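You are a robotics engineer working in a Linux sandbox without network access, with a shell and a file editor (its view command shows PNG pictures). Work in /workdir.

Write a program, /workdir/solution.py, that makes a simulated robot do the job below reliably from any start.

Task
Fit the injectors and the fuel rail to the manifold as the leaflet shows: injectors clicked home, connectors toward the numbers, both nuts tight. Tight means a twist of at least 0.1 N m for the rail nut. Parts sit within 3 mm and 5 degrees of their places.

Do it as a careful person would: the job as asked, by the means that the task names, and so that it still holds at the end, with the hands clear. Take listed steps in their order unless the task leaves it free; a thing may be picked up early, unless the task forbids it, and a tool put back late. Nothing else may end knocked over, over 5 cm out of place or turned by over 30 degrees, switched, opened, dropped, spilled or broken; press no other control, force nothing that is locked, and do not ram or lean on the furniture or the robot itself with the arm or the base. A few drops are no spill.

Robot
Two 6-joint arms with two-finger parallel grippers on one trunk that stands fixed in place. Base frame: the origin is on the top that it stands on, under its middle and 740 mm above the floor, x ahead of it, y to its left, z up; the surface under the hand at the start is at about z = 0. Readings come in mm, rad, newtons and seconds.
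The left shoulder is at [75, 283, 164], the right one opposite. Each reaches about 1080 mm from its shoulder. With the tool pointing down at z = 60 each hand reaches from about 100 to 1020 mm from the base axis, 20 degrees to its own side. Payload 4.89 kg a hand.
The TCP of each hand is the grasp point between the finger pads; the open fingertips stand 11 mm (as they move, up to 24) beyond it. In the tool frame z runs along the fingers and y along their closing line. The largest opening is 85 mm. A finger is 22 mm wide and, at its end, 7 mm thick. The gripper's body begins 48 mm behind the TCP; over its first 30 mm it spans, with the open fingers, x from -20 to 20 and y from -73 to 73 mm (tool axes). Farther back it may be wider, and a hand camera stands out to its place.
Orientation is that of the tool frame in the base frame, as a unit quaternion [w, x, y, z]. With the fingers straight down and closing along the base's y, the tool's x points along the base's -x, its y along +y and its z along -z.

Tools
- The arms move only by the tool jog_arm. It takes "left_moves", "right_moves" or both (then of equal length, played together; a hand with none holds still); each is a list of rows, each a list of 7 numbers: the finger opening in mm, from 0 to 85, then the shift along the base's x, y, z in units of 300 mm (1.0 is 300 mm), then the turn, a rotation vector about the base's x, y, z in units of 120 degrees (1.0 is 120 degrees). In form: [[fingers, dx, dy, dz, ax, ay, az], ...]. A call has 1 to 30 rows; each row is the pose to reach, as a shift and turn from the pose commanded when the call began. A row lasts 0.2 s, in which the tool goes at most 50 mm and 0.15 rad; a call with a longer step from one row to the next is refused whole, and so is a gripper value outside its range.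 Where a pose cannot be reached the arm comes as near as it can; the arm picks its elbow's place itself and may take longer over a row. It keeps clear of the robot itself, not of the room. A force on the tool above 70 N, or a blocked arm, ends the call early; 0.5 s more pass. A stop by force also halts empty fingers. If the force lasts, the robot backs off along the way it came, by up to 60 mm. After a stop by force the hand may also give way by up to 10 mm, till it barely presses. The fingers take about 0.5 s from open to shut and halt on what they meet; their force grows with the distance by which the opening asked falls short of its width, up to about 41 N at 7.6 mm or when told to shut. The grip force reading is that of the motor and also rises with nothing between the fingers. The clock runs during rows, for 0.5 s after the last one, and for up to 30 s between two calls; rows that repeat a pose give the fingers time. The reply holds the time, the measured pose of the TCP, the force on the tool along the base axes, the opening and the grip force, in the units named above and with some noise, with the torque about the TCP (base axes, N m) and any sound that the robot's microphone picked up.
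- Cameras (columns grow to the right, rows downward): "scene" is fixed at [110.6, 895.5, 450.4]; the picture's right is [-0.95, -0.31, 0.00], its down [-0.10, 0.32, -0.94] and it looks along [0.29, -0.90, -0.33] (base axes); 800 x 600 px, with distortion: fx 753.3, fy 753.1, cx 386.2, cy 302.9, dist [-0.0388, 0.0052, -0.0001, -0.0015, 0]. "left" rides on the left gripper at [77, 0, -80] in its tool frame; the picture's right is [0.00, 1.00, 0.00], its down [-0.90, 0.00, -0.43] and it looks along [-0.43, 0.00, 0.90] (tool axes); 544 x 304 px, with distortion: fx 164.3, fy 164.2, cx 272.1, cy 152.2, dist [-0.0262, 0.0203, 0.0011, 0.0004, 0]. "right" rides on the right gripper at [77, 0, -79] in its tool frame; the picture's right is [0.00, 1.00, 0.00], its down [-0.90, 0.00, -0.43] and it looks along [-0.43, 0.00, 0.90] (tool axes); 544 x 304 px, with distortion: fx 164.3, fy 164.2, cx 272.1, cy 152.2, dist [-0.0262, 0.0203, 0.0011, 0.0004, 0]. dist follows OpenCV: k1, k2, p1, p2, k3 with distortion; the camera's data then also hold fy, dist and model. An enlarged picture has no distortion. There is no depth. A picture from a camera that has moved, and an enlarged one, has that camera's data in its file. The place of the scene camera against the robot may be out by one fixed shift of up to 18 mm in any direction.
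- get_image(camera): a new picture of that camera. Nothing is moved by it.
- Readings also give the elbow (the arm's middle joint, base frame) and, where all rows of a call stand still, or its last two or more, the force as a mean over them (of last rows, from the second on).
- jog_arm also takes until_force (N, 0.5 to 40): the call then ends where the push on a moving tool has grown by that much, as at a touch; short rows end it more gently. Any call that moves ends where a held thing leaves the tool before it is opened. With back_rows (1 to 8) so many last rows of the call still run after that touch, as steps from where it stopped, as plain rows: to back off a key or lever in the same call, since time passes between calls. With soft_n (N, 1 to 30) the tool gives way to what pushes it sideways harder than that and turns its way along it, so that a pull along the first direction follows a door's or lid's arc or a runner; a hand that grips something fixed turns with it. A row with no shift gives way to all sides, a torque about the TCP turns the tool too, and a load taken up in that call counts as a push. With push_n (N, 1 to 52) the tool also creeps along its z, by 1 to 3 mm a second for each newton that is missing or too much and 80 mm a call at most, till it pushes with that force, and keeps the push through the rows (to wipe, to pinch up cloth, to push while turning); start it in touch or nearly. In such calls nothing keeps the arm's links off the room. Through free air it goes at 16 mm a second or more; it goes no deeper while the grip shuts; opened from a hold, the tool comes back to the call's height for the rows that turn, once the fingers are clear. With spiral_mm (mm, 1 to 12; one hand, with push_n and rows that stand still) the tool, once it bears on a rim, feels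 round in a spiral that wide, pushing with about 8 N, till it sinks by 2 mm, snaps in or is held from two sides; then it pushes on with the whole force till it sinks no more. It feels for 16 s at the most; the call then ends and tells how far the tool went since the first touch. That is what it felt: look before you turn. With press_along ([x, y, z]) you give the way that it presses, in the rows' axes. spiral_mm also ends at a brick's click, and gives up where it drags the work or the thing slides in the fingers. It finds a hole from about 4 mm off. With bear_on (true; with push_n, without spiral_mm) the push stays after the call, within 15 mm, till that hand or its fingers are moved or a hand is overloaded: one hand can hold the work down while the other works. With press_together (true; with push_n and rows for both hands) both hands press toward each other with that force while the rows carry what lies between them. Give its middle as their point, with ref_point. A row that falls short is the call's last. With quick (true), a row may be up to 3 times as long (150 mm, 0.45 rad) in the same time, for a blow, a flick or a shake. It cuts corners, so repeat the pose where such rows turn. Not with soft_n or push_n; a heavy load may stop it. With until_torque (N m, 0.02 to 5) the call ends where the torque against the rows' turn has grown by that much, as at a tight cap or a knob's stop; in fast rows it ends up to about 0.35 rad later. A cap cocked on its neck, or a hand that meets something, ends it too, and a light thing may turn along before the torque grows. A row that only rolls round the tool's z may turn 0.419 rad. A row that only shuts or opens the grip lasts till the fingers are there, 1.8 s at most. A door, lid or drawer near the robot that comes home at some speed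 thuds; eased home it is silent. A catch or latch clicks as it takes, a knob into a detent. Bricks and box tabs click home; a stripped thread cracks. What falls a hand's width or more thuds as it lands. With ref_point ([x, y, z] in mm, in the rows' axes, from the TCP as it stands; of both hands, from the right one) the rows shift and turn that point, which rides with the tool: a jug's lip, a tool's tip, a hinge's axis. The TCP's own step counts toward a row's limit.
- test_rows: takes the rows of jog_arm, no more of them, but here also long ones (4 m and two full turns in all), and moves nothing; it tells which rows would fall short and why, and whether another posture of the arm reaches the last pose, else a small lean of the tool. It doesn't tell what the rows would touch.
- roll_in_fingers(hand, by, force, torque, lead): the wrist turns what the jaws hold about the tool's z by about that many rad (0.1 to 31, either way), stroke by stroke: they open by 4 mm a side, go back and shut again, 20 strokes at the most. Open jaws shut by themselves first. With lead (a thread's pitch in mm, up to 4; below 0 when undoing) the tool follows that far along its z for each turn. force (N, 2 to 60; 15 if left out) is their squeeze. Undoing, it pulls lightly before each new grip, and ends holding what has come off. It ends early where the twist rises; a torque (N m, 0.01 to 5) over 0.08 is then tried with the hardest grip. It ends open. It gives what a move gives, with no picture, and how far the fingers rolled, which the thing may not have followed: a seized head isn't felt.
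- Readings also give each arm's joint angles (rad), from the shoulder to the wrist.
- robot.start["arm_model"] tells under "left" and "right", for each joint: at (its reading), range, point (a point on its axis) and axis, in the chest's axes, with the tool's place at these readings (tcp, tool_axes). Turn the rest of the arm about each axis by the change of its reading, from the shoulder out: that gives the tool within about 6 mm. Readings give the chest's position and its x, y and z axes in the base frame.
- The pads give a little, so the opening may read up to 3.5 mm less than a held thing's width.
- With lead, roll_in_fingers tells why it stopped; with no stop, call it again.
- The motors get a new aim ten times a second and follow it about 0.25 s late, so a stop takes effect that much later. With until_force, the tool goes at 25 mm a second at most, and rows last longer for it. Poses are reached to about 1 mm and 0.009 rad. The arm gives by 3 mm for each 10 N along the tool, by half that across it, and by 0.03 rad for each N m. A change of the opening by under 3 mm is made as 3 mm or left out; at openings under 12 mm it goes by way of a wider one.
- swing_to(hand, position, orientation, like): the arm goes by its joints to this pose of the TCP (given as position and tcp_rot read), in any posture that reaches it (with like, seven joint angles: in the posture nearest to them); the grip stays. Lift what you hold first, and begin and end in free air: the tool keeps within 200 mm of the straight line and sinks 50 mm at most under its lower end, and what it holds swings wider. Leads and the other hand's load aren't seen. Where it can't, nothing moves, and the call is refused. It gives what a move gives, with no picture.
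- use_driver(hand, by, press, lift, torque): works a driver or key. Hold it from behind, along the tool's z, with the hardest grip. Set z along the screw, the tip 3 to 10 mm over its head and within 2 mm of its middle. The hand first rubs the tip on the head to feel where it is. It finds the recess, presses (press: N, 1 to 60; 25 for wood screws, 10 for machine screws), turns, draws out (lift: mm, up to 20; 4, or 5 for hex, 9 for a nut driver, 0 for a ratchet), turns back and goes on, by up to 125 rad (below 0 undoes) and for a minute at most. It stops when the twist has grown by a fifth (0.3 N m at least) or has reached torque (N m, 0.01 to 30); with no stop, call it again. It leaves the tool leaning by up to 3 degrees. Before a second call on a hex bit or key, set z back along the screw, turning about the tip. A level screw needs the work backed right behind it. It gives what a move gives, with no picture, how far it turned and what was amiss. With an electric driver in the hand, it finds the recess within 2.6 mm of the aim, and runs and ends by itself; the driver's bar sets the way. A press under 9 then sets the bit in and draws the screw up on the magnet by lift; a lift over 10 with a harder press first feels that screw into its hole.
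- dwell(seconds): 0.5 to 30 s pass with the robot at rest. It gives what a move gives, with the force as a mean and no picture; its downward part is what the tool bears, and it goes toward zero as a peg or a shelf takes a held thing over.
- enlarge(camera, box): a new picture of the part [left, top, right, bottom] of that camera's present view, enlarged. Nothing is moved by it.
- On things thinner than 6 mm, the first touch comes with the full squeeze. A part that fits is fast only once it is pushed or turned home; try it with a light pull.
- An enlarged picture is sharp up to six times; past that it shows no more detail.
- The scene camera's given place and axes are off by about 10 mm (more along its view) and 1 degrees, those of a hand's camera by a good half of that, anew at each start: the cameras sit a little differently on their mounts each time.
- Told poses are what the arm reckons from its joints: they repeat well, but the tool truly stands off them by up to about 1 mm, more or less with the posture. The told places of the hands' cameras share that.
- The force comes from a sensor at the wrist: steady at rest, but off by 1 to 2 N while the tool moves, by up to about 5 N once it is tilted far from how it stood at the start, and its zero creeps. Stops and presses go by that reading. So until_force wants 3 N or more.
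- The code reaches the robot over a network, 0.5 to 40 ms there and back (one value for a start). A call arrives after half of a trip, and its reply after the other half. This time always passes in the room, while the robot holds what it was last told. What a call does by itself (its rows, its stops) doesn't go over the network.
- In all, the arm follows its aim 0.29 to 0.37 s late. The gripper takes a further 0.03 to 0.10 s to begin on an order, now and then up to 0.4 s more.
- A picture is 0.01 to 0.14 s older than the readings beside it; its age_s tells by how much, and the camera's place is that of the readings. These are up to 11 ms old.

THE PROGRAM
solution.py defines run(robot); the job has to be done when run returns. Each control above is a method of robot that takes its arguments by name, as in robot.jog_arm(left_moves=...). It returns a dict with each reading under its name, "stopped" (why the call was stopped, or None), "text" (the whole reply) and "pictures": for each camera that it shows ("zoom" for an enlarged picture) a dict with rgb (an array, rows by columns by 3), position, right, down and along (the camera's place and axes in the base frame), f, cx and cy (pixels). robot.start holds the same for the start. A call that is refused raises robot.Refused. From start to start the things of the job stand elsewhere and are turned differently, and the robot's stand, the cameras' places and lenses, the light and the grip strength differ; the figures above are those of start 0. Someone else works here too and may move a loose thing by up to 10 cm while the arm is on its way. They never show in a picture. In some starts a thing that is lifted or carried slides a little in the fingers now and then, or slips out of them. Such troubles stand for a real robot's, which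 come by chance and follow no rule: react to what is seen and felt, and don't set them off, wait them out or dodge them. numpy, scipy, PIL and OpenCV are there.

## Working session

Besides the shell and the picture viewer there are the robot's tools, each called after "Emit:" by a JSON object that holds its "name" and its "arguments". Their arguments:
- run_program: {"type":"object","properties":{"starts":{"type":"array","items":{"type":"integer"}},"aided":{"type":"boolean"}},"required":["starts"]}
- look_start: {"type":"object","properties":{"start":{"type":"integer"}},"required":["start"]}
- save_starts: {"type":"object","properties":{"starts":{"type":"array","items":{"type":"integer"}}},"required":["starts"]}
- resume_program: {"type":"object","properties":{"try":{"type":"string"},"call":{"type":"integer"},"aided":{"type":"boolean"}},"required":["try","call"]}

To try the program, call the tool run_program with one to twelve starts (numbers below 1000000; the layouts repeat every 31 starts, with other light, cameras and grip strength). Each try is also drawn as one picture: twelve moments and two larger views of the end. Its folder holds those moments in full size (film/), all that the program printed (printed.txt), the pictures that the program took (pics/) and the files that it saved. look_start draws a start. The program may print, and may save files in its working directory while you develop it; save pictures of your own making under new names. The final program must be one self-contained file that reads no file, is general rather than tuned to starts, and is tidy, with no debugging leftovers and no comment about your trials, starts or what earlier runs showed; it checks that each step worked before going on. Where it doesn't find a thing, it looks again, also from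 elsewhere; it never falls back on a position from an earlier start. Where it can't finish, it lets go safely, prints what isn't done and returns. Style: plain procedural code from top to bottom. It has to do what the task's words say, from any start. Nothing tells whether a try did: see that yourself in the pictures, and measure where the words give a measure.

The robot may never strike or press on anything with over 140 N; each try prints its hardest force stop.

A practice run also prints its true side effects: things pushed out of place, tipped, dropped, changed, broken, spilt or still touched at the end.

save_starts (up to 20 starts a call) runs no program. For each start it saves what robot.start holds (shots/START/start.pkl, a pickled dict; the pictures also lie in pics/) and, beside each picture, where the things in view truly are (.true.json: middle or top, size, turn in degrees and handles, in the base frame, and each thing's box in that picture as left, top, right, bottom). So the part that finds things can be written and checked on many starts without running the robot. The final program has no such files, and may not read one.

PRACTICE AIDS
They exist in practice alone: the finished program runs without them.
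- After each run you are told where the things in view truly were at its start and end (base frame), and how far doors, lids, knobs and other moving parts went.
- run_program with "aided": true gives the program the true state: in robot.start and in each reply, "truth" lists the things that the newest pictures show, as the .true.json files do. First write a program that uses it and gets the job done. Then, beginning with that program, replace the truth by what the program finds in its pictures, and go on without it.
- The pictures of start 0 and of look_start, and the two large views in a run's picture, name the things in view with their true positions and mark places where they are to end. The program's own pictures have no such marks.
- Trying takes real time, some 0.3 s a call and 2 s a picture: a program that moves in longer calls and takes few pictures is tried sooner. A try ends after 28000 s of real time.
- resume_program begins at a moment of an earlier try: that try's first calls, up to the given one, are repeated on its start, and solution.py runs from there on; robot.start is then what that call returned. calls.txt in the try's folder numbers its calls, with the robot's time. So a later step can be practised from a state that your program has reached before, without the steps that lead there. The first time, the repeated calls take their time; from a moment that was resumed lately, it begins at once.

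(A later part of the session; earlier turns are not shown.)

View /workdir/runs/056_start310024/film.png

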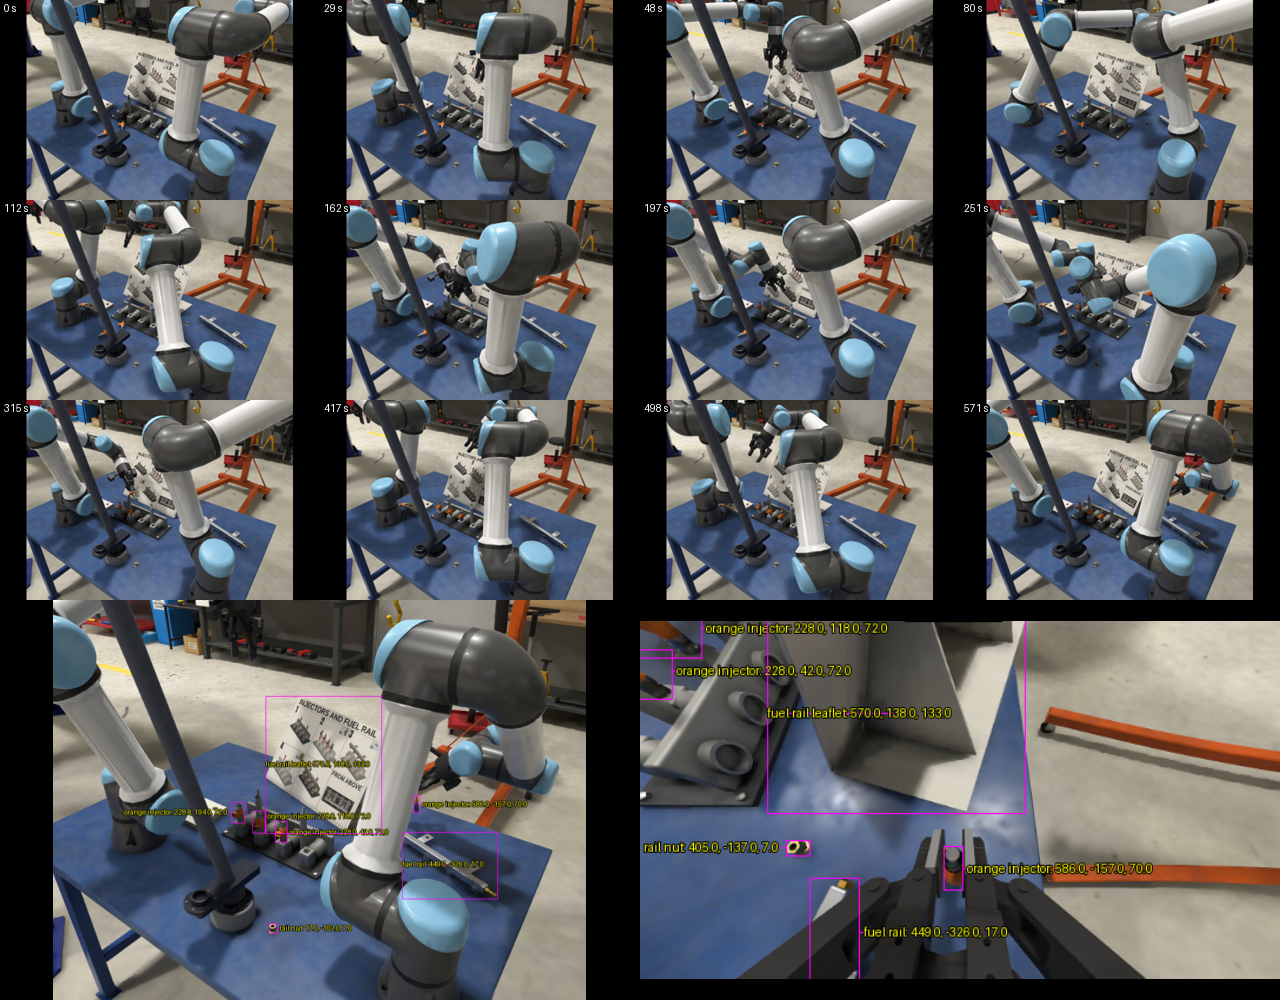

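Emit:
{"name": "resume_program", "arguments": {"try": "054_start310024", "call": 231}}

```text
start 310024: the program ran to its end; ended at 562 s after 3 calls; force stops 0; side effects: fr injector3 is still touched; picture: runs/057_start310024/film.png
truly, at the start (base frame, mm): fuel rail middle [449.0, -326.0, 17.0], turned -109.0 degrees; orange injector middle [176.0, 135.0, 10.0], turned 161.0 degrees; orange injector middle [379.0, 145.0, 9.0], turned -5.0 degrees; orange injector middle [80.0, 165.0, 9.0], turned 70.0 degrees; rail nut middle [405.0, -137.0, 7.0], turned -27.0 degrees; rail nut middle [17.0, -102.0, 7.0], turned 45.0 degrees; fuel rail leaflet middle [520.0, 150.0, 133.0], turned -95.0 degrees
truly, at the end (base frame, mm): fuel rail middle [449.0, -326.0, 17.0], turned -109.0 degrees; orange injector middle [228.0, 194.0, 72.0], turned -90.0 degrees; orange injector middle [228.0, 118.0, 72.0], turned -90.0 degrees; orange injector middle [212.0, 444.0, 54.0], turned -86.0 degrees; orange injector middle [228.0, 42.0, 72.0], turned -90.0 degrees; rail nut middle [405.0, -137.0, 7.0], turned -27.0 degrees; rail nut middle [17.0, -102.0, 7.0], turned 45.0 degrees; fuel rail leaflet middle [520.0, 150.0, 133.0], turned -95.0 degrees
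stopped None
text t: 562.3
left_position: [357.1, 255.5, 481.1]
left_tcp_rot: [0.0, 0.05, 0.999, 0.0]
left_ft_force: [-1.2, 0.1, 0.8]
left_moment: [0.01, -0.15, -0.04]
left_opening: 60.0
left_grip_force: 0.0
left_joint angles: [0.099, -0.351, 0.0, 1.501, 1.15, 1.571, 0.0]
left_elbow: [-86.1, 428.0, 563.1]
right_position: [214.2, 448.3, 101.3]
right_tcp_rot: [-0.354, 0.376, 0.844, 0.145]
right_ft_force: [-1.3, 0.7, -0.4]
right_moment: [-0.04, -0.2, -0.04]
right_opening: 13.6
right_grip_force: 42.8
right_joint angles: [1.051, 0.913, 0.0, 1.129, 2.318, 0.826, 1.997]
right_elbow: [220.9, -125.0, 424.1]
right joints allow a turn about the tool's z of: [1.047, -5.061]
chest position: [-0.0, 0.1, 164.1]
chest axes: [[1.0, 0.0, 0.0], [0.0, 1.0, 0.0], [0.0, 0.0, 1.0]]
t 562.3
left_position [357.1, 255.5, 481.1]
left_tcp_rot [0.0, 0.05, 0.999, 0.0]
left_ft_force [-1.2, 0.1, 0.8]
left_moment [0.01, -0.15, -0.04]
left_opening 60.0
left_grip_force 0.0
left_joint angles [0.099, -0.351, 0.0, 1.501, 1.15, 1.571, 0.0]
left_elbow [-86.1, 428.0, 563.1]
right_position [214.2, 448.3, 101.3]
right_tcp_rot [-0.354, 0.376, 0.844, 0.145]
right_ft_force [-1.3, 0.7, -0.4]
right_moment [-0.04, -0.2, -0.04]
right_opening 13.6
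right_grip_force 42.8
right_joint angles [1.051, 0.913, 0.0, 1.129, 2.318, 0.826, 1.997]
right_elbow [220.9, -125.0, 424.1]
right joints allow a turn about the tool's z of [1.047, -5.061]
chest position [-0.0, 0.1, 164.1]
chest axes [[1.0, 0.0, 0.0], [0.0, 1.0, 0.0], [0.0, 0.0, 1.0]]
```

Emit:
{"name": "resume_program", "arguments": {"try": "054_start310024", "call": 235}}

```text
start 310024: the program ran to its end; ended at 575 s after 3 calls; force stops 1, the hardest at 81 N; side effects: fr injector3 is still touched; picture: runs/058_start310024/film.png
truly, at the start (base frame, mm): fuel rail middle [449.0, -326.0, 17.0], turned -109.0 degrees; orange injector middle [176.0, 135.0, 10.0], turned 161.0 degrees; orange injector middle [379.0, 145.0, 9.0], turned -5.0 degrees; orange injector middle [80.0, 165.0, 9.0], turned 70.0 degrees; rail nut middle [405.0, -137.0, 7.0], turned -27.0 degrees; rail nut middle [17.0, -102.0, 7.0], turned 45.0 degrees; fuel rail leaflet middle [520.0, 150.0, 133.0], turned -95.0 degrees
truly, at the end (base frame, mm): fuel rail middle [449.0, -326.0, 17.0], turned -109.0 degrees; orange injector middle [228.0, 194.0, 72.0], turned -90.0 degrees; orange injector middle [228.0, 118.0, 72.0], turned -90.0 degrees; orange injector middle [586.0, -156.0, 35.0], turned -128.0 degrees; orange injector middle [228.0, 42.0, 72.0], turned -90.0 degrees; rail nut middle [405.0, -137.0, 7.0], turned -27.0 degrees; rail nut middle [17.0, -102.0, 7.0], turned 45.0 degrees; fuel rail leaflet middle [570.0, 138.0, 133.0], turned -107.0 degrees
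stopped stopped in row 2 (right hand): the force on the tool passed its limit at 81 N (the readings are from after the stop); the commanded pose is now the measured one
text t: 574.4
left_position: [357.1, 255.5, 481.1]
left_tcp_rot: [0.0, 0.05, 0.999, 0.0]
left_ft_force: [-0.8, 0.4, 0.1]
left_moment: [-0.03, -0.08, -0.02]
left_opening: 60.0
left_grip_force: 0.0
left_joint angles: [0.101, -0.351, 0.0, 1.501, 1.15, 1.571, 0.0]
left_elbow: [-86.1, 428.0, 563.1]
right_position: [591.9, -155.0, 74.0]
right_tcp_rot: [-0.267, 0.651, 0.655, 0.276]
right_ft_force: [-0.7, 1.8, 5.4]
right_moment: [-0.13, -0.14, -0.07]
right_opening: 13.2
right_grip_force: 42.7
right_joint angles: [-0.077, 0.415, 0.0, 2.035, 2.386, 0.784, 1.461]
right_elbow: [230.9, -426.0, 553.1]
right joints allow a turn about the tool's z of: [1.571, -4.363]
chest position: [-0.0, 0.1, 164.1]
chest axes: [[1.0, 0.0, 0.0001], [0.0, 1.0, 0.0], [-0.0001, 0.0, 1.0]]
stops so far: 1, the hardest at 81 N
stopped in row 2 (right hand): the force on the tool passed its limit at 81 N (the readings are from after the stop); the commanded pose is now the measured one
t 574.4
left_position [357.1, 255.5, 481.1]
left_tcp_rot [0.0, 0.05, 0.999, 0.0]
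left_ft_force [-0.8, 0.4, 0.1]
left_moment [-0.03, -0.08, -0.02]
left_opening 60.0
left_grip_force 0.0
left_joint angles [0.101, -0.351, 0.0, 1.501, 1.15, 1.571, 0.0]
left_elbow [-86.1, 428.0, 563.1]
right_position [591.9, -155.0, 74.0]
right_tcp_rot [-0.267, 0.651, 0.655, 0.276]
right_ft_force [-0.7, 1.8, 5.4]
right_moment [-0.13, -0.14, -0.07]
right_opening 13.2
right_grip_force 42.7
right_joint angles [-0.077, 0.415, 0.0, 2.035, 2.386, 0.784, 1.461]
right_elbow [230.9, -426.0, 553.1]
right joints allow a turn about the tool's z of [1.571, -4.363]
chest position [-0.0, 0.1, 164.1]
chest axes [[1.0, 0.0, 0.0001], [0.0, 1.0, 0.0], [-0.0001, 0.0, 1.0]]
stops so far 1, the hardest at 81 N
stopped in row 2 (right hand) the force on the tool passed its limit at 81 N (the readings are from after the stop); the commanded pose is now the measured one
```

```bash
cd /workdir && ls runs/054_start310024 runs/056_start310024 runs/056_start310024/pics runs/057_start310024/pics | head -60; ls runs/054_start310024/pics | sed -n 1,400p | tr '\n' ' ' | cut -c1-3000; cat dev/raw.py
```

```text
runs/054_start310024:
calls.txt
film
film.png
pics
printed.txt
solution.py

runs/056_start310024:
calls.txt
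film
film.png
pics
printed.txt
solution.py

runs/056_start310024/pics:
273_scene.json
273_scene.png
274_right.json
274_right.png
275_left.json
275_left.png

runs/057_start310024/pics:
272_scene.json
272_scene.png
273_right.json
273_right.png
274_left.json
274_left.png
000_left.json 000_left.png 000_right.json 000_right.png 000_scene.json 000_scene.png 003_zoom.json 003_zoom.png 006_zoom.json 006_zoom.png 010_zoom.json 010_zoom.png 012_zoom.json 012_zoom.png 015_zoom.json 015_zoom.png 017_zoom.json 017_zoom.png 020_zoom.json 020_zoom.png 022_zoom.json 022_zoom.png 026_zoom.json 026_zoom.png 029_zoom.json 029_zoom.png 031_zoom.json 031_zoom.png 034_zoom.json 034_zoom.png 036_zoom.json 036_zoom.png 039_zoom.json 039_zoom.png 041_zoom.json 041_zoom.png 045_zoom.json 045_zoom.png 050_zoom.json 050_zoom.png 054_zoom.json 054_zoom.png 056_zoom.json 056_zoom.png 058_zoom.json 058_zoom.png 064_zoom.json 064_zoom.png 066_zoom.json 066_zoom.png 069_zoom.json 069_zoom.png 071_zoom.json 071_zoom.png 075_zoom.json 075_zoom.png 077_zoom.json 077_zoom.png 080_zoom.json 080_zoom.png 088_zoom.json 088_zoom.png 089_zoom.json 089_zoom.png 099_zoom.json 099_zoom.png 100_zoom.json 100_zoom.png 103_zoom.json 103_zoom.png 104_zoom.json 104_zoom.png 109_zoom.json 109_zoom.png 110_zoom.json 110_zoom.png 113_zoom.json 113_zoom.png 116_zoom.json 116_zoom.png 120_zoom.json 120_zoom.png 129_zoom.json 129_zoom.png 130_zoom.json 130_zoom.png 142_zoom.json 142_zoom.png 143_zoom.json 143_zoom.png 146_zoom.json 146_zoom.png 147_zoom.json 147_zoom.png 154_zoom.json 154_zoom.png 155_zoom.json 155_zoom.png 159_zoom.json 159_zoom.png 162_zoom.json 162_zoom.png 164_zoom.json 164_zoom.png 172_zoom.json 172_zoom.png 173_zoom.json 173_zoom.png 183_zoom.json 183_zoom.png 184_zoom.json 184_zoom.png 187_zoom.json 187_zoom.png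 188_zoom.json 188_zoom.png 195_zoom.json 195_zoom.png 196_zoom.json 196_zoom.png 200_zoom.json 200_zoom.png 202_zoom.json 202_zoom.png 215_zoom.json 215_zoom.png 218_zoom.json 218_zoom.png 221_zoom.json 221_zoom.png 224_zoom.json 224_zoom.png 228_zoom.json 228_zoom.png 232_zoom.json 232_zoom.png 234_zoom.json 234_zoom.png 237_zoom.json 237_zoom.png 239_zoom.json 239_zoom.png 242_zoom.json 242_zoom.png 244_zoom.json 244_zoom.png 246_zoom.json 246_zoom.png 248_zoom.json 248_zoom.png 252_zoom.json 252_zoom.png 255_zoom.json 255_zoom.png 259_zoom.json 259_zoom.png 261_zoom.json 261_zoom.png 263_zoom.json 263_zoom.png 286_zoom.json 286_zoom.png 289_zoom.json 289_zoom.png 291_zoom.json 291_zoom.png 294_zoom.json 294_zoom.png 297_zoom.json 297_zoom.png 301_zoom.json 301_zoom.png 303_zoom.json 303_zoom.png 305_zoom.json 305_zoom.png 312_zoom.json 312_zoom.png 313_zoom.json 313_zoom.png 323_zoom.json 323_zoom.png 324_zoom.json 324_zoom.png 327_zoom.json 327_zoom.png 328_zoom.json 328_zoom.png 334_zoom.json 334_zoom.png 335_zoom.json 335_zoom.png 338_zoom.json 338_zoom.png 341_zoom.json 341_zoom.png 343_zoom.json 343_zoom.png 351_zoom.json 351_zoom.png 352_zoom.json 352_zoom.png 359_zoom.json 359_zoom.png 360_zoom.json 360_zoom.png 363_zoom.json 363_zoom.png 365_zoom.json 365_zoom.png 369_zoom.json 369_zoom.png 377_zoom.json 377_zoom.png 378_zoom.json 378_zoom.png 385_zoom.json 385_zoom.png 393_zoom.json 393_zoom.png 401_zoom.json 401_zoom.png
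# raw.py RUN c0 c1 cols scale : the program's pictures between two calls
import sys,glob,cv2,numpy as np
run='/workdir/runs/'+sys.argv[1]; c0,c1,cols=map(int,sys.argv[2:5]); sc=float(sys.argv[5])
calls=[l.split() for l in open(run+'/calls.txt')]; E=[(int(c[0]),c[1]) for c in calls if c[3]=='enlarge']
P=sorted(glob.glob(run+'/pics/*_zoom.png')); print(len(E),len(P))
ims=[]
for (c,t),p in zip(E,P):
    if c0<=c<=c1:
        im=cv2.resize(cv2.imread(p),None,fx=sc,fy=sc,interpolation=cv2.INTER_AREA)
        cv2.putText(im,f'c{c} {t}',(3,12),0,.4,(0,0,0),3); cv2.putText(im,f'c{c} {t}',(3,12),0,.4,(0,255,255),1); ims.append(im)
H,W=ims[0].shape[:2]; o=np.zeros((-(-len(ims)//cols)*H,cols*W,3),np.uint8)
for k,i in enumerate(ims): r,c=divmod(k,cols); o[r*H:r*H+i.shape[0],c*W:c*W+i.shape[1]]=i[:H,:W]
cv2.imwrite('/workdir/pics/a.png',o)
```

```bash
cd /workdir && cat src/40_look.py src/45_parts.py
```

```text
# ---------------------------------------------------------------- looking

lenses = {}     # hand: a whole view of its camera, with the camera's told place in the tool frame
manifolds = {}  # hand: the manifold's pose as that arm reckons it
# The ray of the hand camera that looks are aimed along passes well clear of the fingers.
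SIGHT = pose(turn=(0, -0.17, 0))


def camera_at(hand, tools):
    return tools @ lenses[hand]["in tool"] @ mounts[hand]


def enclosure(shape, frame, margin=0.0):
    """Points that enclose a shape with a margin."""
    points = np.concatenate([part["points"] for part in shape])
    points = points[ConvexHull(points).vertices]
    return (place(frame, points)[:, None] + margin * np.vstack([np.eye(3), -np.eye(3)])).reshape(-1, 3)


def cover_of(skip, hands=HANDS, **postures):
    """The arms, in these postures or as they stand, and all things but those named in skip."""
    things, balls = [thing for name, thing in world.items() if name not in skip and name != "unknown"], []
    for hand in hands:
        tools, centres, radii = forward(hand, postures.get(hand, joints_of(hand)))
        things.append((gripper_shape(width_of(hand)), tools[0] if hand in postures else tool_pose(hand)))
        balls.append(centres[0])
    return things, np.vstack(balls), np.tile(radii, len(hands))


def snap(robot, hand, points, skip=()):
    """An enlarged picture of these points from where the hand is. Things named in skip hide nothing."""
    size = lenses[hand]["size"]
    pixels = project(lenses[hand], points, camera_at(hand, tool_pose(hand))).clip(0, size)
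    low, high = pixels.min(0), pixels.max(0)
    half = size / 2 * np.clip(((high - low) / size).max(), 1 / 6, 1)
    middle = np.clip((low + high) / 2, half, size - half)
    reply = robot.enlarge(camera=hand, box=[float(value) for value in (*(middle - half), *(middle + half))])
    return make_view(reply["pictures"]["zoom"], hand, cover_of(skip))


def slant(toward, angle):
    """A direction that leans from straight down by an angle, toward a heading."""
    return np.array([np.sin(angle) * np.cos(toward), np.sin(angle) * np.sin(toward), -np.cos(angle)])


def ring(angle, count=8):
    return [slant(2 * np.pi * k / count, angle) for k in range(count)]


def leaning(direction):
    """The turn that takes straight down to a direction."""
    return pose(turn=unit(np.cross(DOWN, direction)) * np.arccos(np.clip(DOWN @ direction, -1, 1)))


def vantages(hand, points, distance, directions, skip=(), yaws=np.arange(12) * np.pi / 6, prefer=1.5):
    """Tool poses that see the points along one of the directions: the handy ones with a free view first.

    prefer tells how much the first direction is preferred.
    """
    middle, spots = (points.min(0) + points.max(0)) / 2, points[:: max(1, len(points) // 24)]
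    camera, around = camera_at(hand, np.eye(4))[:3, 3], cover_of(skip, [OTHER[hand]])
    eyes = middle - np.array(directions) * distance
    shaded = np.repeat([hidden(around, eye, spots, 0.0).mean() for eye in eyes], len(yaws))
    tools, costs = [], []
    for direction, yaw in itertools.product(directions, yaws):
        axes = (leaning(direction) @ level(0, 0, yaw) @ pose(turn=DOWNWARD) @ inverse(SIGHT))[:3, :3]
        tools.append(pose(middle - direction * distance - axes @ camera, axes))
        costs.append(prefer * np.linalg.norm(direction - directions[0]))
    tools, joints = np.array(tools), solve(hand, tools)
    costs = np.array(costs) + 0.5 * np.linalg.norm((joints - joints_of(hand)) * (1.5, 1, 1, 0.7, 0.7, 0.5), axis=1)
    usable = np.flatnonzero(~np.isnan(costs))
    usable = usable[np.argsort((costs + 5 * shaded)[usable])][:48]
    if len(usable):
        usable = usable[clearance(hand, joints[usable], max(width_of(hand), 60)) >= 15]
    for k in usable:
        blocked = hidden(cover_of(skip, **{hand: joints[k]}), camera_at(hand, tools[k])[:3, 3], spots, 0.0)
        across = place(inverse(tools[k] @ pose(camera) @ SIGHT), spots)
        costs[k] += 5 * np.mean(blocked | (abs(across[:, 0] / across[:, 2]) > 0.5))
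    return [tools[k] for k in usable[np.argsort(costs[usable])]]


def move_to_see(robot, hand, points, distance, directions, skip=(), **choice):
    """Goes where the points are seen well, from farther off where there is no room."""
    for away in (distance, distance + 70):
        for tool in vantages(hand, points, away, directions, skip, **choice)[:4]:
            with contextlib.suppress(Trouble):
                return travel(robot, hand, tool, 60)
    raise Trouble(f"the {hand} hand finds no place to look from")


def look(robot, hand, points, distance, directions, margin=0.0, skip=(), **choice):
    """Goes where the points are seen well and takes their picture."""
    move_to_see(robot, hand, points, distance, directions, skip, **choice)
    return snap(robot, hand, (points[:, None] + margin * np.vstack([np.eye(3), -np.eye(3)])).reshape(-1, 3), skip)


# ---------------------------------------------------------------- finding things

TABLE = ((-50.0, 800.0), (-720.0, 720.0))
CELL = 3.0
GRID = [np.arange(low - 60, high + 60, CELL) for low, high in TABLE]
ROUGH = np.array([30, 30, 30, 0.02, 0.02, 0.5])


def plan_view(views, height):
    """The edges of the views, merged into one map of the table at this height."""
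    grid = np.stack([*np.meshgrid(*GRID, indexing="ij"), np.full((len(GRID[0]), len(GRID[1])), height)], -1)
    total, count = 0, 0
    for view in views:
        pixels, coarse = project(view, grid).astype(np.float32), grid[::4, ::4]
        seen = visible(view, coarse.reshape(-1, 3)).reshape(coarse.shape[:2]).astype(np.float32)
        seen = cv2.resize(seen, grid.shape[1::-1]) * in_picture(view, pixels)
        flat = cv2.remap(view["maps"]["any"], pixels, None, cv2.INTER_LINEAR, borderMode=cv2.BORDER_REPLICATE)
        field = edge_field(flat, 1.0)
        total, count = total + (1j * field[..., 1] - field[..., 0]) * seen, count + seen
    return total / np.maximum(count, 1)


def search(shape, views, heights, yaws, spread=ON_TABLE):
    """Finds a shape anywhere on the table by its level edges at these heights; gives its pose and the share seen."""
    size = [fft.next_fast_len(len(axis)) for axis in GRID]
    above = dict(views[0], told=pose((0, 0, 9000), np.diag([1, -1, -1])) @ inverse(mounts[views[0]["hand"]]),
                 f=9000.0, centre=np.full(2, 500), size=np.full(2, 1000), cover=NO_COVER)
    points, _, normals, _ = outline(shape, np.eye(4), above, CELL)
    layers = []
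    for height in heights:
        own = abs(points[:, 2] - height) < 5
        layers.append((fft.fft2(plan_view(views, height), size).astype(np.complex64),
                       points[own, :2] @ (1, 1j), (normals[own] @ (1, -1j)) ** 2))
    peaks = []
    for yaw in yaws:
        total = 0
        for spectrum, spots, ways in layers:
            stencil, spots = np.zeros(size, np.complex64), spots * np.exp(1j * yaw) / CELL
            stencil[spots.real.round().astype(int), spots.imag.round().astype(int)] = ways * np.exp(2j * yaw)
            total = total + spectrum * fft.fft2(stencil).conj()
        score = fft.ifft2(total).real[:len(GRID[0]), :len(GRID[1])]
        score *= np.outer(*((axis + span.min() > low - 20) & (axis + span.max() < high + 20)
                            for axis, span, (low, high) in zip(GRID, place(level(0, 0, yaw), points).T, TABLE)))
        for _ in range(3):
            row, column = np.unravel_index(score.argmax(), score.shape)
            peaks.append((score[row, column], level(GRID[0][row], GRID[1][column], yaw)))
            score[max(row - 12, 0):row + 13, max(column - 12, 0):column + 13] = 0
    guesses, fits = [], []
    for _, guess in sorted(peaks, key=lambda peak: -peak[0]):
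        if len(guesses) == 7 or any((np.array(gap(guess, other)) < (36, 0.2)).all() for other in guesses):
            continue
        guesses.append(guess)
        showing = [view for view in views if visible(view, enclosure(shape, guess, 3)).any()]
        if showing:
            frame, share = fit(shape, guess, showing, spread, (5, 4, 3, 2))
            fits.append((share * sum(len(outline(shape, frame, view)[0]) for view in showing), share, frame))
    _, share, frame = max(fits, key=lambda found: found[0], default=(0, 0.0, np.eye(4)))
    return flatten(frame), share


def flatten(frame):
    return level(frame[0, 3], frame[1, 3], heading(frame))


def patch(x, y, half_x, half_y):
    return np.array([(x + dx, y + dy, 0.0)
                     for dx in np.linspace(-half_x, half_x, 4) for dy in np.linspace(-half_y, half_y, 5)])


def calibrate(robot, hand):
    """Finds how the hand's camera sits on its mount, and the manifold's pose, from several sides of the manifold."""
    manifold = world["manifold"][1]
    outward = np.pi / 2 if hand == "left" else -np.pi / 2
    views, seen = [], []
    sides = ((0, 0, 0, 330), (0, 0, 0.45, 260), (0.8, outward + np.pi, 0.3, 300),
             (1.55, np.pi, 0.2, 330), (-0.8, np.pi, 0.35, 300), (-1.55, outward + np.pi, 0.3, 330))
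    for yaw, toward, angle, distance in sides:
        directions = [slant(toward, angle), slant(toward, angle / 2)] + ring(0.3)
        view = look(robot, hand, enclosure(MANIFOLD, manifold), distance, directions, 15, ("manifold",),
                    yaws=heading(manifold) + yaw + np.array([0, 0.2, -0.2]))
        turns = (0,) if views else np.radians([-3, -1.5, 0, 1.5, 3])
        rises = (0,) if views else (-14, 0, 14)
        guesses = [slide(MANIFOLD, shifted(manifold, UP * rise), view, 28, turns) for rise in rises]
        found, share = max((fit(MANIFOLD, guess, [view], ROUGH) for guess in guesses), key=lambda result: result[1])
        if share < 0.4:
            continue
        views.append(view)
        seen.append(place(inverse(camera_of(view)) @ found, enclosure(MANIFOLD[:1], np.eye(4))))

        def misses(values):
            mount, frame = pose(values[:3], values[3:6]), level(*values[6:])
            return np.concatenate([values[:6] / MOUNT_SPREAD] + [
                (place(one["told"] @ mount, points) - enclosure(MANIFOLD[:1], frame)).ravel() / 4
                for one, points in zip(views, seen)])

        values = least_squares(misses, [0, 0, 0, 0, 0, 0, *manifold[:2, 3], heading(manifold)]).x
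        mounts[hand], manifold = pose(values[:3], values[3:6]), level(*values[6:])
    if len(views) < 4:
        raise Trouble("the manifold isn't seen well enough")
    manifold, _ = fit(MANIFOLD, manifold, views, ON_TABLE, (4, 3, 2, 2), with_mount=True)
    manifolds[hand] = flatten(manifold)
    world["manifold"] = (MANIFOLD, manifolds[hand])


def find_manifold(robot):
    """Looks for the manifold from one place after another."""
    for hand, y in (("left", 100), ("right", -100), ("left", 300), ("right", -300)):
        park(robot, OTHER[hand])
        view = look(robot, hand, patch(350, y, 170, 400), 520, [DOWN] + ring(0.25))
        found, share = search(MANIFOLD, [view], (8, 52, 68), np.radians(np.arange(0, 360, 4)), ROUGH)
        if share > 0.4:
            world["manifold"] = (MANIFOLD, found)
            return
    raise Trouble("the manifold isn't found")


def find_leaflet(robot, roughly=False):
    """Finds the leaflet's board, which faces the robot. While it is known roughly, it counts as much wider."""
    for hand, y in (("left", 120), ("right", -50), ("left", 300), ("right", 150)):
        park(robot, OTHER[hand])
        view = look(robot, hand, patch(600, y, 120, 420), 560, [slant(0, 0.3)] + ring(0.4), 60, ["leaflet"])
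        found, share = search(LEAFLET, [view], range(9, 170, 20), np.radians(np.arange(-45, 46, 2)), ROUGH)
        both_ends = visible(view, place(found, [(20, -215, 45), (20, 215, 45)])).all()
        if (roughly and share > 0.55) or (both_ends and share > 0.75):
            world["leaflet"] = (WIDE_LEAFLET if roughly else LEAFLET, found)
            world.pop("unknown", None)
            return
    raise Trouble("the leaflet isn't found")


def wake(robot):
    """Takes the first readings and lifts both hands above everything."""
    for record in (world, held, manifolds, leads, sought, fumbles):
        record.clear()
    note(robot.start)
    world.update(mast=(MAST, np.eye(4)), unknown=([box((300, 900), TABLE[1], (0, 280))], np.eye(4)))
    for hand in HANDS:
        aims[hand], openings[hand], mounts[hand] = tool_pose(hand), 85, np.eye(4)
        lenses[hand] = make_view(robot.start["pictures"][hand], hand, NO_COVER)
        lenses[hand]["in tool"] = inverse(tool_pose(hand)) @ lenses[hand]["told"]
    for hand in HANDS:
        if aims[hand][2, 3] < 350:
            straight(robot, hand, shifted(aims[hand], UP * (350 - aims[hand][2, 3])), step=40)


# ---------------------------------------------------------------- the loose parts

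LYING = np.array([level(0, 0, yaw) @ ALONG_X @ level(0, 0, roll) @ pose((0, 0, -7))
                  for yaw in np.arange(24) * np.pi / 12 for roll in (-1.45, 1.45, -2.5, 2.5)])
# Points of an injector that are orange, that are not, and that are green.
ORANGE_AT = [(x, 0, z) for x in (-6, 0, 6) for z in (-1, 6, 13)]
ORANGE_AT += [(x, 0, x / 2.7 + z) for x in (14, 20) for z in (-1.5, 1.5, 4.5)]
BARE_AT = [(0, 0, -10), (0, 0, -16), (0, 0, 27), (-15, 0, 2), (-15, 0, 12), (15, 0, -7), (14, 0, 21), (30, 0, 12)]
GREEN_AT = [(0, 0, -31), (0, 0, 31)]
RAIL_CLOUD = cloud(RAIL)
LIKE_NUTS = {"rail": RAIL[1:3], "rack": [dict(rim, solid=True) for rim in RACK[1:]]}
ALL_ROUND = np.arange(12) * np.pi / 6
NEARLY = np.array([4, 4, 4, 0.15, 0.15, 0.2])
serials = itertools.count()


def named(*beginnings):
    return [thing for name, thing in world.items() if name.startswith(beginnings)]


def on_table(view, points):
    """Which points lie over the table and aren't hidden in the view."""
    inside = ((points[:, :2] > np.array(TABLE)[:, 0]) & (points[:, :2] < np.array(TABLE)[:, 1])).all(1)
    return inside & visible(view, points)


def pixels_per_mm(view, point):
    return view["f"] / place(inverse(camera_of(view)), point)[2]


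def orange_match(view, frame):
    """How well an injector's orange parts match the orange patches that they touch in a view, from 0 to 2."""
    drawn = np.zeros(view["size"][::-1], np.uint8)
    for part in INJECTOR:
        if part["cue"] == "orange":
            pixels = project(view, place(frame, part["points"])).clip(-1e4, 1e4).round().astype(np.int32)
            cv2.fillConvexPoly(drawn, cv2.convexHull(pixels), 1)
    _, labels = cv2.connectedComponents((view["maps"]["orange"][..., 0] > 0.5).astype(np.uint8))
    seen = np.isin(labels, labels[(drawn > 0) & (labels > 0)])
    return (seen & drawn).sum() * (1 / max((seen | drawn).sum(), 1) + 1 / max(seen.sum(), 1))


def merit(shape, views, frame, share):
    """How well a part at a pose, with this share of its outline seen, explains the views."""
    if shape is INJECTOR:
        return share + 1.5 * np.mean([orange_match(view, frame) for view in views])
    if shape is RAIL:
        # Its bar looks alike from all sides, so it counts how much else is explained.
        length = max(len(outline(RAIL, frame, view)[0]) / pixels_per_mm(view, frame[:3, 3]) for view in views)
        points = place(frame, RAIL_CLOUD)
        depths = [points[:, 2]] + [distance_to(*world[name], points, 1) for name in ("manifold", "leaflet")]
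        return (share - 0.35) * length / 200 - 3 * np.mean(np.min(depths, 0) < -4)
    return share


def best_fit(shape, guesses, views, spread):
    """Fits a part from each guess; gives the best pose and the share of its outline that is seen."""
    scale = max(pixels_per_mm(view, guesses[0][:3, 3]) for view in views)
    reaches = np.array([6, 4, 2, 1, 0.7] if shape is RAIL else [3, 2, 1.2, 0.7, 0.5])
    fits = [fit(shape, guess, views, spread, np.maximum(reaches * scale, 2).round()) for guess in guesses]
    return max(fits, key=lambda found: merit(shape, views, *found))


def spun(frame, turns=(0, -0.26, 0.26, 0.52)):
    return [frame @ level(0, 0, turn) for turn in turns]


def resting(view, pixel, size):
    """The middle of a part of this half size that a pixel shows, resting on the table, the work or the rack."""
    heights = np.arange(150.0, -1, -2)[:, None]
    points = on_level(view, np.tile(pixel, (len(heights), 1)), heights)
    inside = [distance_to(*world[name], points, 1) < 0 for name in ("manifold", "rail", "rack") if name in world]
    return on_level(view, pixel[None], heights[np.any(inside + [heights[:, 0] == 0], 0).argmax()] + size)[0]


def patches(view, shape):
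    """The patches of a part's own colour in a view: the middle pixel of each, its area and its length."""
    colour = view["maps"]["orange"][..., 0]
    masks = [colour > 0.6]
    if shape is not INJECTOR:
        # Brass that glares is nearly white, so a patch that stands by itself may be pale in part.
        brass = view["maps"]["brass"][..., 0]
        colour = brass * (cv2.dilate(colour, np.ones((5, 5))) < 0.8)
        masks = [brass > 0.3, colour > 0.72]
    found, seeds, largest = [], colour > 0.58, 30 if shape is INJECTOR else 21 if shape is RAIL else 16
    for mask in masks:
        _, labels = cv2.connectedComponents(cv2.morphologyEx(mask.astype(np.uint8), cv2.MORPH_CLOSE, np.ones((5, 5))))
        for label in np.unique(labels[seeds & (labels > 0)]):
            pixels = np.argwhere(labels == label)[:, ::-1]
            middle, radius = cv2.minEnclosingCircle(pixels.astype(np.float32))
            scale = pixels_per_mm(view, resting(view, np.array(middle), 10))
            if len(pixels) > 25 * scale ** 2 and radius < largest * scale:
                found.append((np.array(middle), len(pixels) / scale ** 2, 2 * radius / scale))
                seeds &= labels != label
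    return found


def green_near(view, point, reach):
    return cv2.dilate(view["maps"]["green"], np.ones((2 * int(reach * pixels_per_mm(view, point)) + 1,) * 2))


def lying_injectors(view):
    """The poses of the injectors that lie flat on the table in a view."""
    orange, found = view["maps"]["orange"][..., 0], []
    spots = on_level(view, np.argwhere(cv2.erode(orange, np.ones((3, 3))) > 0.6)[:, ::-1], 13)
    spots = spots[np.unique((spots / 2.5).round(), axis=0, return_index=True)[1]]
    spots = spots[on_table(view, spots)]
    if not len(spots):
        return found
    layers = (1, orange, ORANGE_AT), (-0.7, orange, BARE_AT), (0.4, green_near(view, spots.mean(0), 2.5), GREEN_AT)
    scores = 0
    for weight, layer, at in layers:
        points = spots[:, None, None] + np.array([place(lying, at) for lying in LYING])
        scores = scores + weight * sample(view, layer, points).mean(2)
    while scores.max() > 0.62:
        centre = spots[scores.max(1).argmax()]
        near = np.flatnonzero(np.linalg.norm(spots - centre, axis=1) < 10)
        ways = np.argsort(-scores[near].max(0))[:4]
        guesses = [shifted(LYING[way], spots[near[scores[near, way].argmax()]]) for way in ways]
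        frame, share = best_fit(INJECTOR, guesses, [view], NEARLY)
        if share > 0.5:
            found.append(frame)
            scores[distance_to(INJECTOR, frame, spots) < 4] = 0
        scores[near] = 0
    return found


def shows(view, pixel, things, margin, height=0.0):
    """Whether the sight line of a pixel, down to a height, passes one of the things within a margin."""
    return hidden((things, *NO_COVER[1:]), camera_of(view)[:3, 3], on_level(view, pixel[None], height), margin)[0]


def spot_injectors(view):
    """The poses of the loose injectors in a view; only the place is right for one that doesn't lie flat."""
    found = lying_injectors(view)
    known = [(INJECTOR, frame) for frame in found] + named("injector")
    for pixel, area, _ in patches(view, INJECTOR):
        middle = resting(view, pixel, 13)
        if area > 110 and on_table(view, middle[None])[0] and not shows(view, pixel, known, 2.0):
            found.append(shifted(LYING[0], middle))
    return found


def spot_nuts(view):
    """The places of the loose nuts in a view."""
    found = []
    others = named("loose rail", "loose injector", "injector", "nut")
    others += [(alike, world[name][1]) for name, alike in LIKE_NUTS.items() if name in world]
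    for pixel, area, length in patches(view, NUT):
        middle = resting(view, pixel, NUT_TOP / 2)
        foot = middle - UP * NUT_TOP / 2
        if (area > 40 and length > 10 and on_table(view, middle[None])[0]
                and not shows(view, pixel, others, 3.0, foot[2])):
            found.append(pose(foot))
    return found


def rails_between(start, end):
    """Guesses for a rail whose brass ends are at two points."""
    along = unit(end - start)
    across = unit(np.cross(along, UP))
    frame = pose((start + end) / 2, np.stack([across, along, np.cross(across, along)], 1))
    return [frame @ level(0, 0, yaw) @ pose(turn=(0, roll, 0)) @ pose(-RAIL_ENDS.mean(0))
            for yaw in (0, np.pi) for roll in np.radians(np.arange(-96, 264, 15))]


def bars_in(view):
    """The likeliest places of the rail's two ends: its bar shows as two long edges that run from a brass patch."""
    field, eye, span = edge_field(view["maps"]["any"], 2), camera_of(view)[:3, 3], np.ptp(RAIL_ENDS[:, 1])
    others = named("leaflet", "rack", "injector")
    pixels = [pixel for pixel, _, _ in patches(view, RAIL) if not shows(view, pixel, others, 2.0)]
    heights, yaws, bars = np.arange(9.0, 130, 19), np.radians(np.arange(360)), []
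    for pixel, near, far in itertools.product(pixels, heights, heights):
        start, ways = on_level(view, pixel[None], near)[0], slant(yaws, np.full(360, np.arccos((near - far) / span))).T
        points = start + ways[:, None] * np.linspace(20, span - 20, 18)[:, None]
        across = 10 * unit(np.cross(ways[:, None], points - eye))
        sides = project(view, np.array([points + across, points - across]))
        scores = edge_strength(field, sides, unit(sides[0] - sides[1])).mean((0, 2))
        scores += 0.2 * sample(view, view["maps"]["brass"][..., 0], start + ways * span)
        if on_table(view, start[None])[0]:
            bars.append((scores.max(), start, start + ways[scores.argmax()] * span))
    return [bar[1:] for bar in sorted(bars, key=lambda bar: -bar[0])[:12] if bar[0] > 0.15]


def likeliest(guesses, views):
    """The few guesses for the rail whose outlines lie best on edges."""
    fields = [edge_field(view["maps"]["any"], 2) for view in views]
    return sorted(guesses, key=lambda guess: -sum(edge_strength(field, *outline(RAIL, guess, view)[1:3]).sum()
                                                  for view, field in zip(views, fields)))[:14]


def spot_rail(views, expected=()):
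    """The pose of the rail in the views, upright on the table or else any way up; None if it isn't seen."""
    best = search(RAIL, views, (RAIL_TOP,), np.radians(np.arange(0, 360, 3)))
    for view in views:
        if merit(RAIL, views, *best) < 0.55:
            guesses = [guess for bar in bars_in(view) for guess in rails_between(*bar)]
            guesses = [*likeliest(guesses, [view]), *expected]
            other = best_fit(RAIL, guesses, [view], FREE / 3) if guesses else best
            best = other if merit(RAIL, views, *other) > merit(RAIL, views, *best) + 0.04 else best
    return best[0] if merit(RAIL, views, *best) > (0.1 if expected else 0.27) else None


def colour_centre(shape, views, near):
    """The point near another at which sight lines through the part's coloured patches meet."""
    lines, meetings = [], []
    for view in views:
        eye, pixels = camera_of(view)[:3, 3], [pixel for pixel, _, _ in patches(view, shape)] or [project(view, near)]
        lines.append([(eye, np.eye(3) - np.outer(ray, ray)) for ray in unit(on_level(view, np.array(pixels), 0) - eye)])
    for chosen in itertools.product(*lines):
        point = np.linalg.solve(sum((across for _, across in chosen), np.eye(3) * 1e-3),
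                                sum((across @ eye for eye, across in chosen), near * 1e-3))
        miss = sum(np.linalg.norm(across @ (point - eye)) for eye, across in chosen)
        meetings.append((miss + 0.15 * np.linalg.norm(point - near), point))
    return min(meetings, key=lambda meeting: meeting[0])[1]


def any_poses(shape, views, near):
    """Guesses from two views for a part that may lie any way up, and on top of something."""
    if shape is RAIL:
        ends = place(near, RAIL_ENDS)
        bars = [ends, [colour_centre(RAIL, views, end) for end in ends], *bars_in(views[0]), *bars_in(views[1])]
        return likeliest([guess for bar in bars for guess in rails_between(*bar)], views)
    centre = colour_centre(shape, views, middle_of(near))
    if shape is NUT:
        axes = [pose(), pose(turn=(np.pi, 0, 0))]
        axes += [level(0, 0, yaw) @ pose(turn=(0, 1.75, 0)) for yaw in np.arange(18) * np.pi / 9]
        return [shifted(guess, centre) @ pose((0, 0, -7)) for axis in axes for guess in spun(axis, (0, np.pi / 6))]
    turns = Rotation.random(8000, 0).as_matrix()
    scores = 0
    for view in views:
        for layer, at in ((view["maps"]["orange"][..., 0], ORANGE_AT), (green_near(view, centre, 4), GREEN_AT)):
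            points = centre + (np.array(at) - (5, 0, 7)) @ np.swapaxes(turns, 1, 2)
            scores = scores + sample(view, layer, points).mean(1)
    guesses = [pose(centre, turns[k]) @ pose((-5, 0, -7)) for k in np.argsort(-scores)[:200]]
    return sorted(guesses, key=lambda guess: -sum(orange_match(view, guess) for view in views))[:12]


def loose(kind=""):
    return [name for name in world if name.startswith("loose " + kind)]


def loose_name(shape):
    return f"loose {'injector' if shape is INJECTOR else 'nut' if shape is NUT else 'rail'} {next(serials)}"


def middle_of(frame):
    return place(frame, (0, 0, 7))


def register(views):
    """Enters the things of the views that aren't known yet."""
    if "rack" not in world:
        frame, share = search(RACK, views, (24,), np.radians(np.arange(0, 90, 3)))
        if share > 0.6:
            world["rack"] = (RACK, frame)
    if not any(shape is RAIL for shape, _ in world.values()):
        frame = spot_rail(views)
        if frame is not None:
            world[loose_name(RAIL)] = (RAIL, frame)
    for kind, shape, spot in (("injector", INJECTOR, spot_injectors), ("nut", NUT, spot_nuts)):
        found = [(len(outline(shape, frame, view)[0]), frame) for view in views for frame in spot(view)]
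        for _, frame in sorted(found, key=lambda sighting: -sighting[0]):
            away = [np.linalg.norm(middle_of(frame) - middle_of(world[name][1])) for name in loose(kind)]
            if min(away, default=np.inf) > (17 if shape is NUT else 28):
                world[loose_name(shape)] = (shape, frame)


def scan(robot, places, distance, directions, swing):
    """Looks at places of the table, each with the hand given, and enters what lies there."""
    views = []
    for hand, x, y in places:
        with contextlib.suppress(Trouble):
            park(robot, OTHER[hand], swing)
            views.append(look(robot, hand, patch(x, y, 200, 220), distance, directions, skip=loose()))
    if views:
        register(views)


def survey(robot, first=DOWN, swing=-1.5):
    """Looks over the whole table, each hand over the far side."""
    places = (("left", 170, -380), ("left", 490, -380), ("left", 490, -60), ("left", 190, -120),
              ("right", 190, 150), ("right", 470, 200), ("right", 440, 480), ("right", 150, 440))
    scan(robot, places, 480, [first] + ring(0.25) + ring(0.5), swing)


def look_around(robot, frame):
    """Looks over the part of the table around a pose."""
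    x, y = frame[:2, 3]
    beside_an_arm = x < 330 and abs(y) > 200
    hand = "left" if (y > 0) != beside_an_arm else "right"
    scan(robot, [(hand, x, y)], 440, [DOWN] + ring(0.3) + ring(0.6), -1.5)
```

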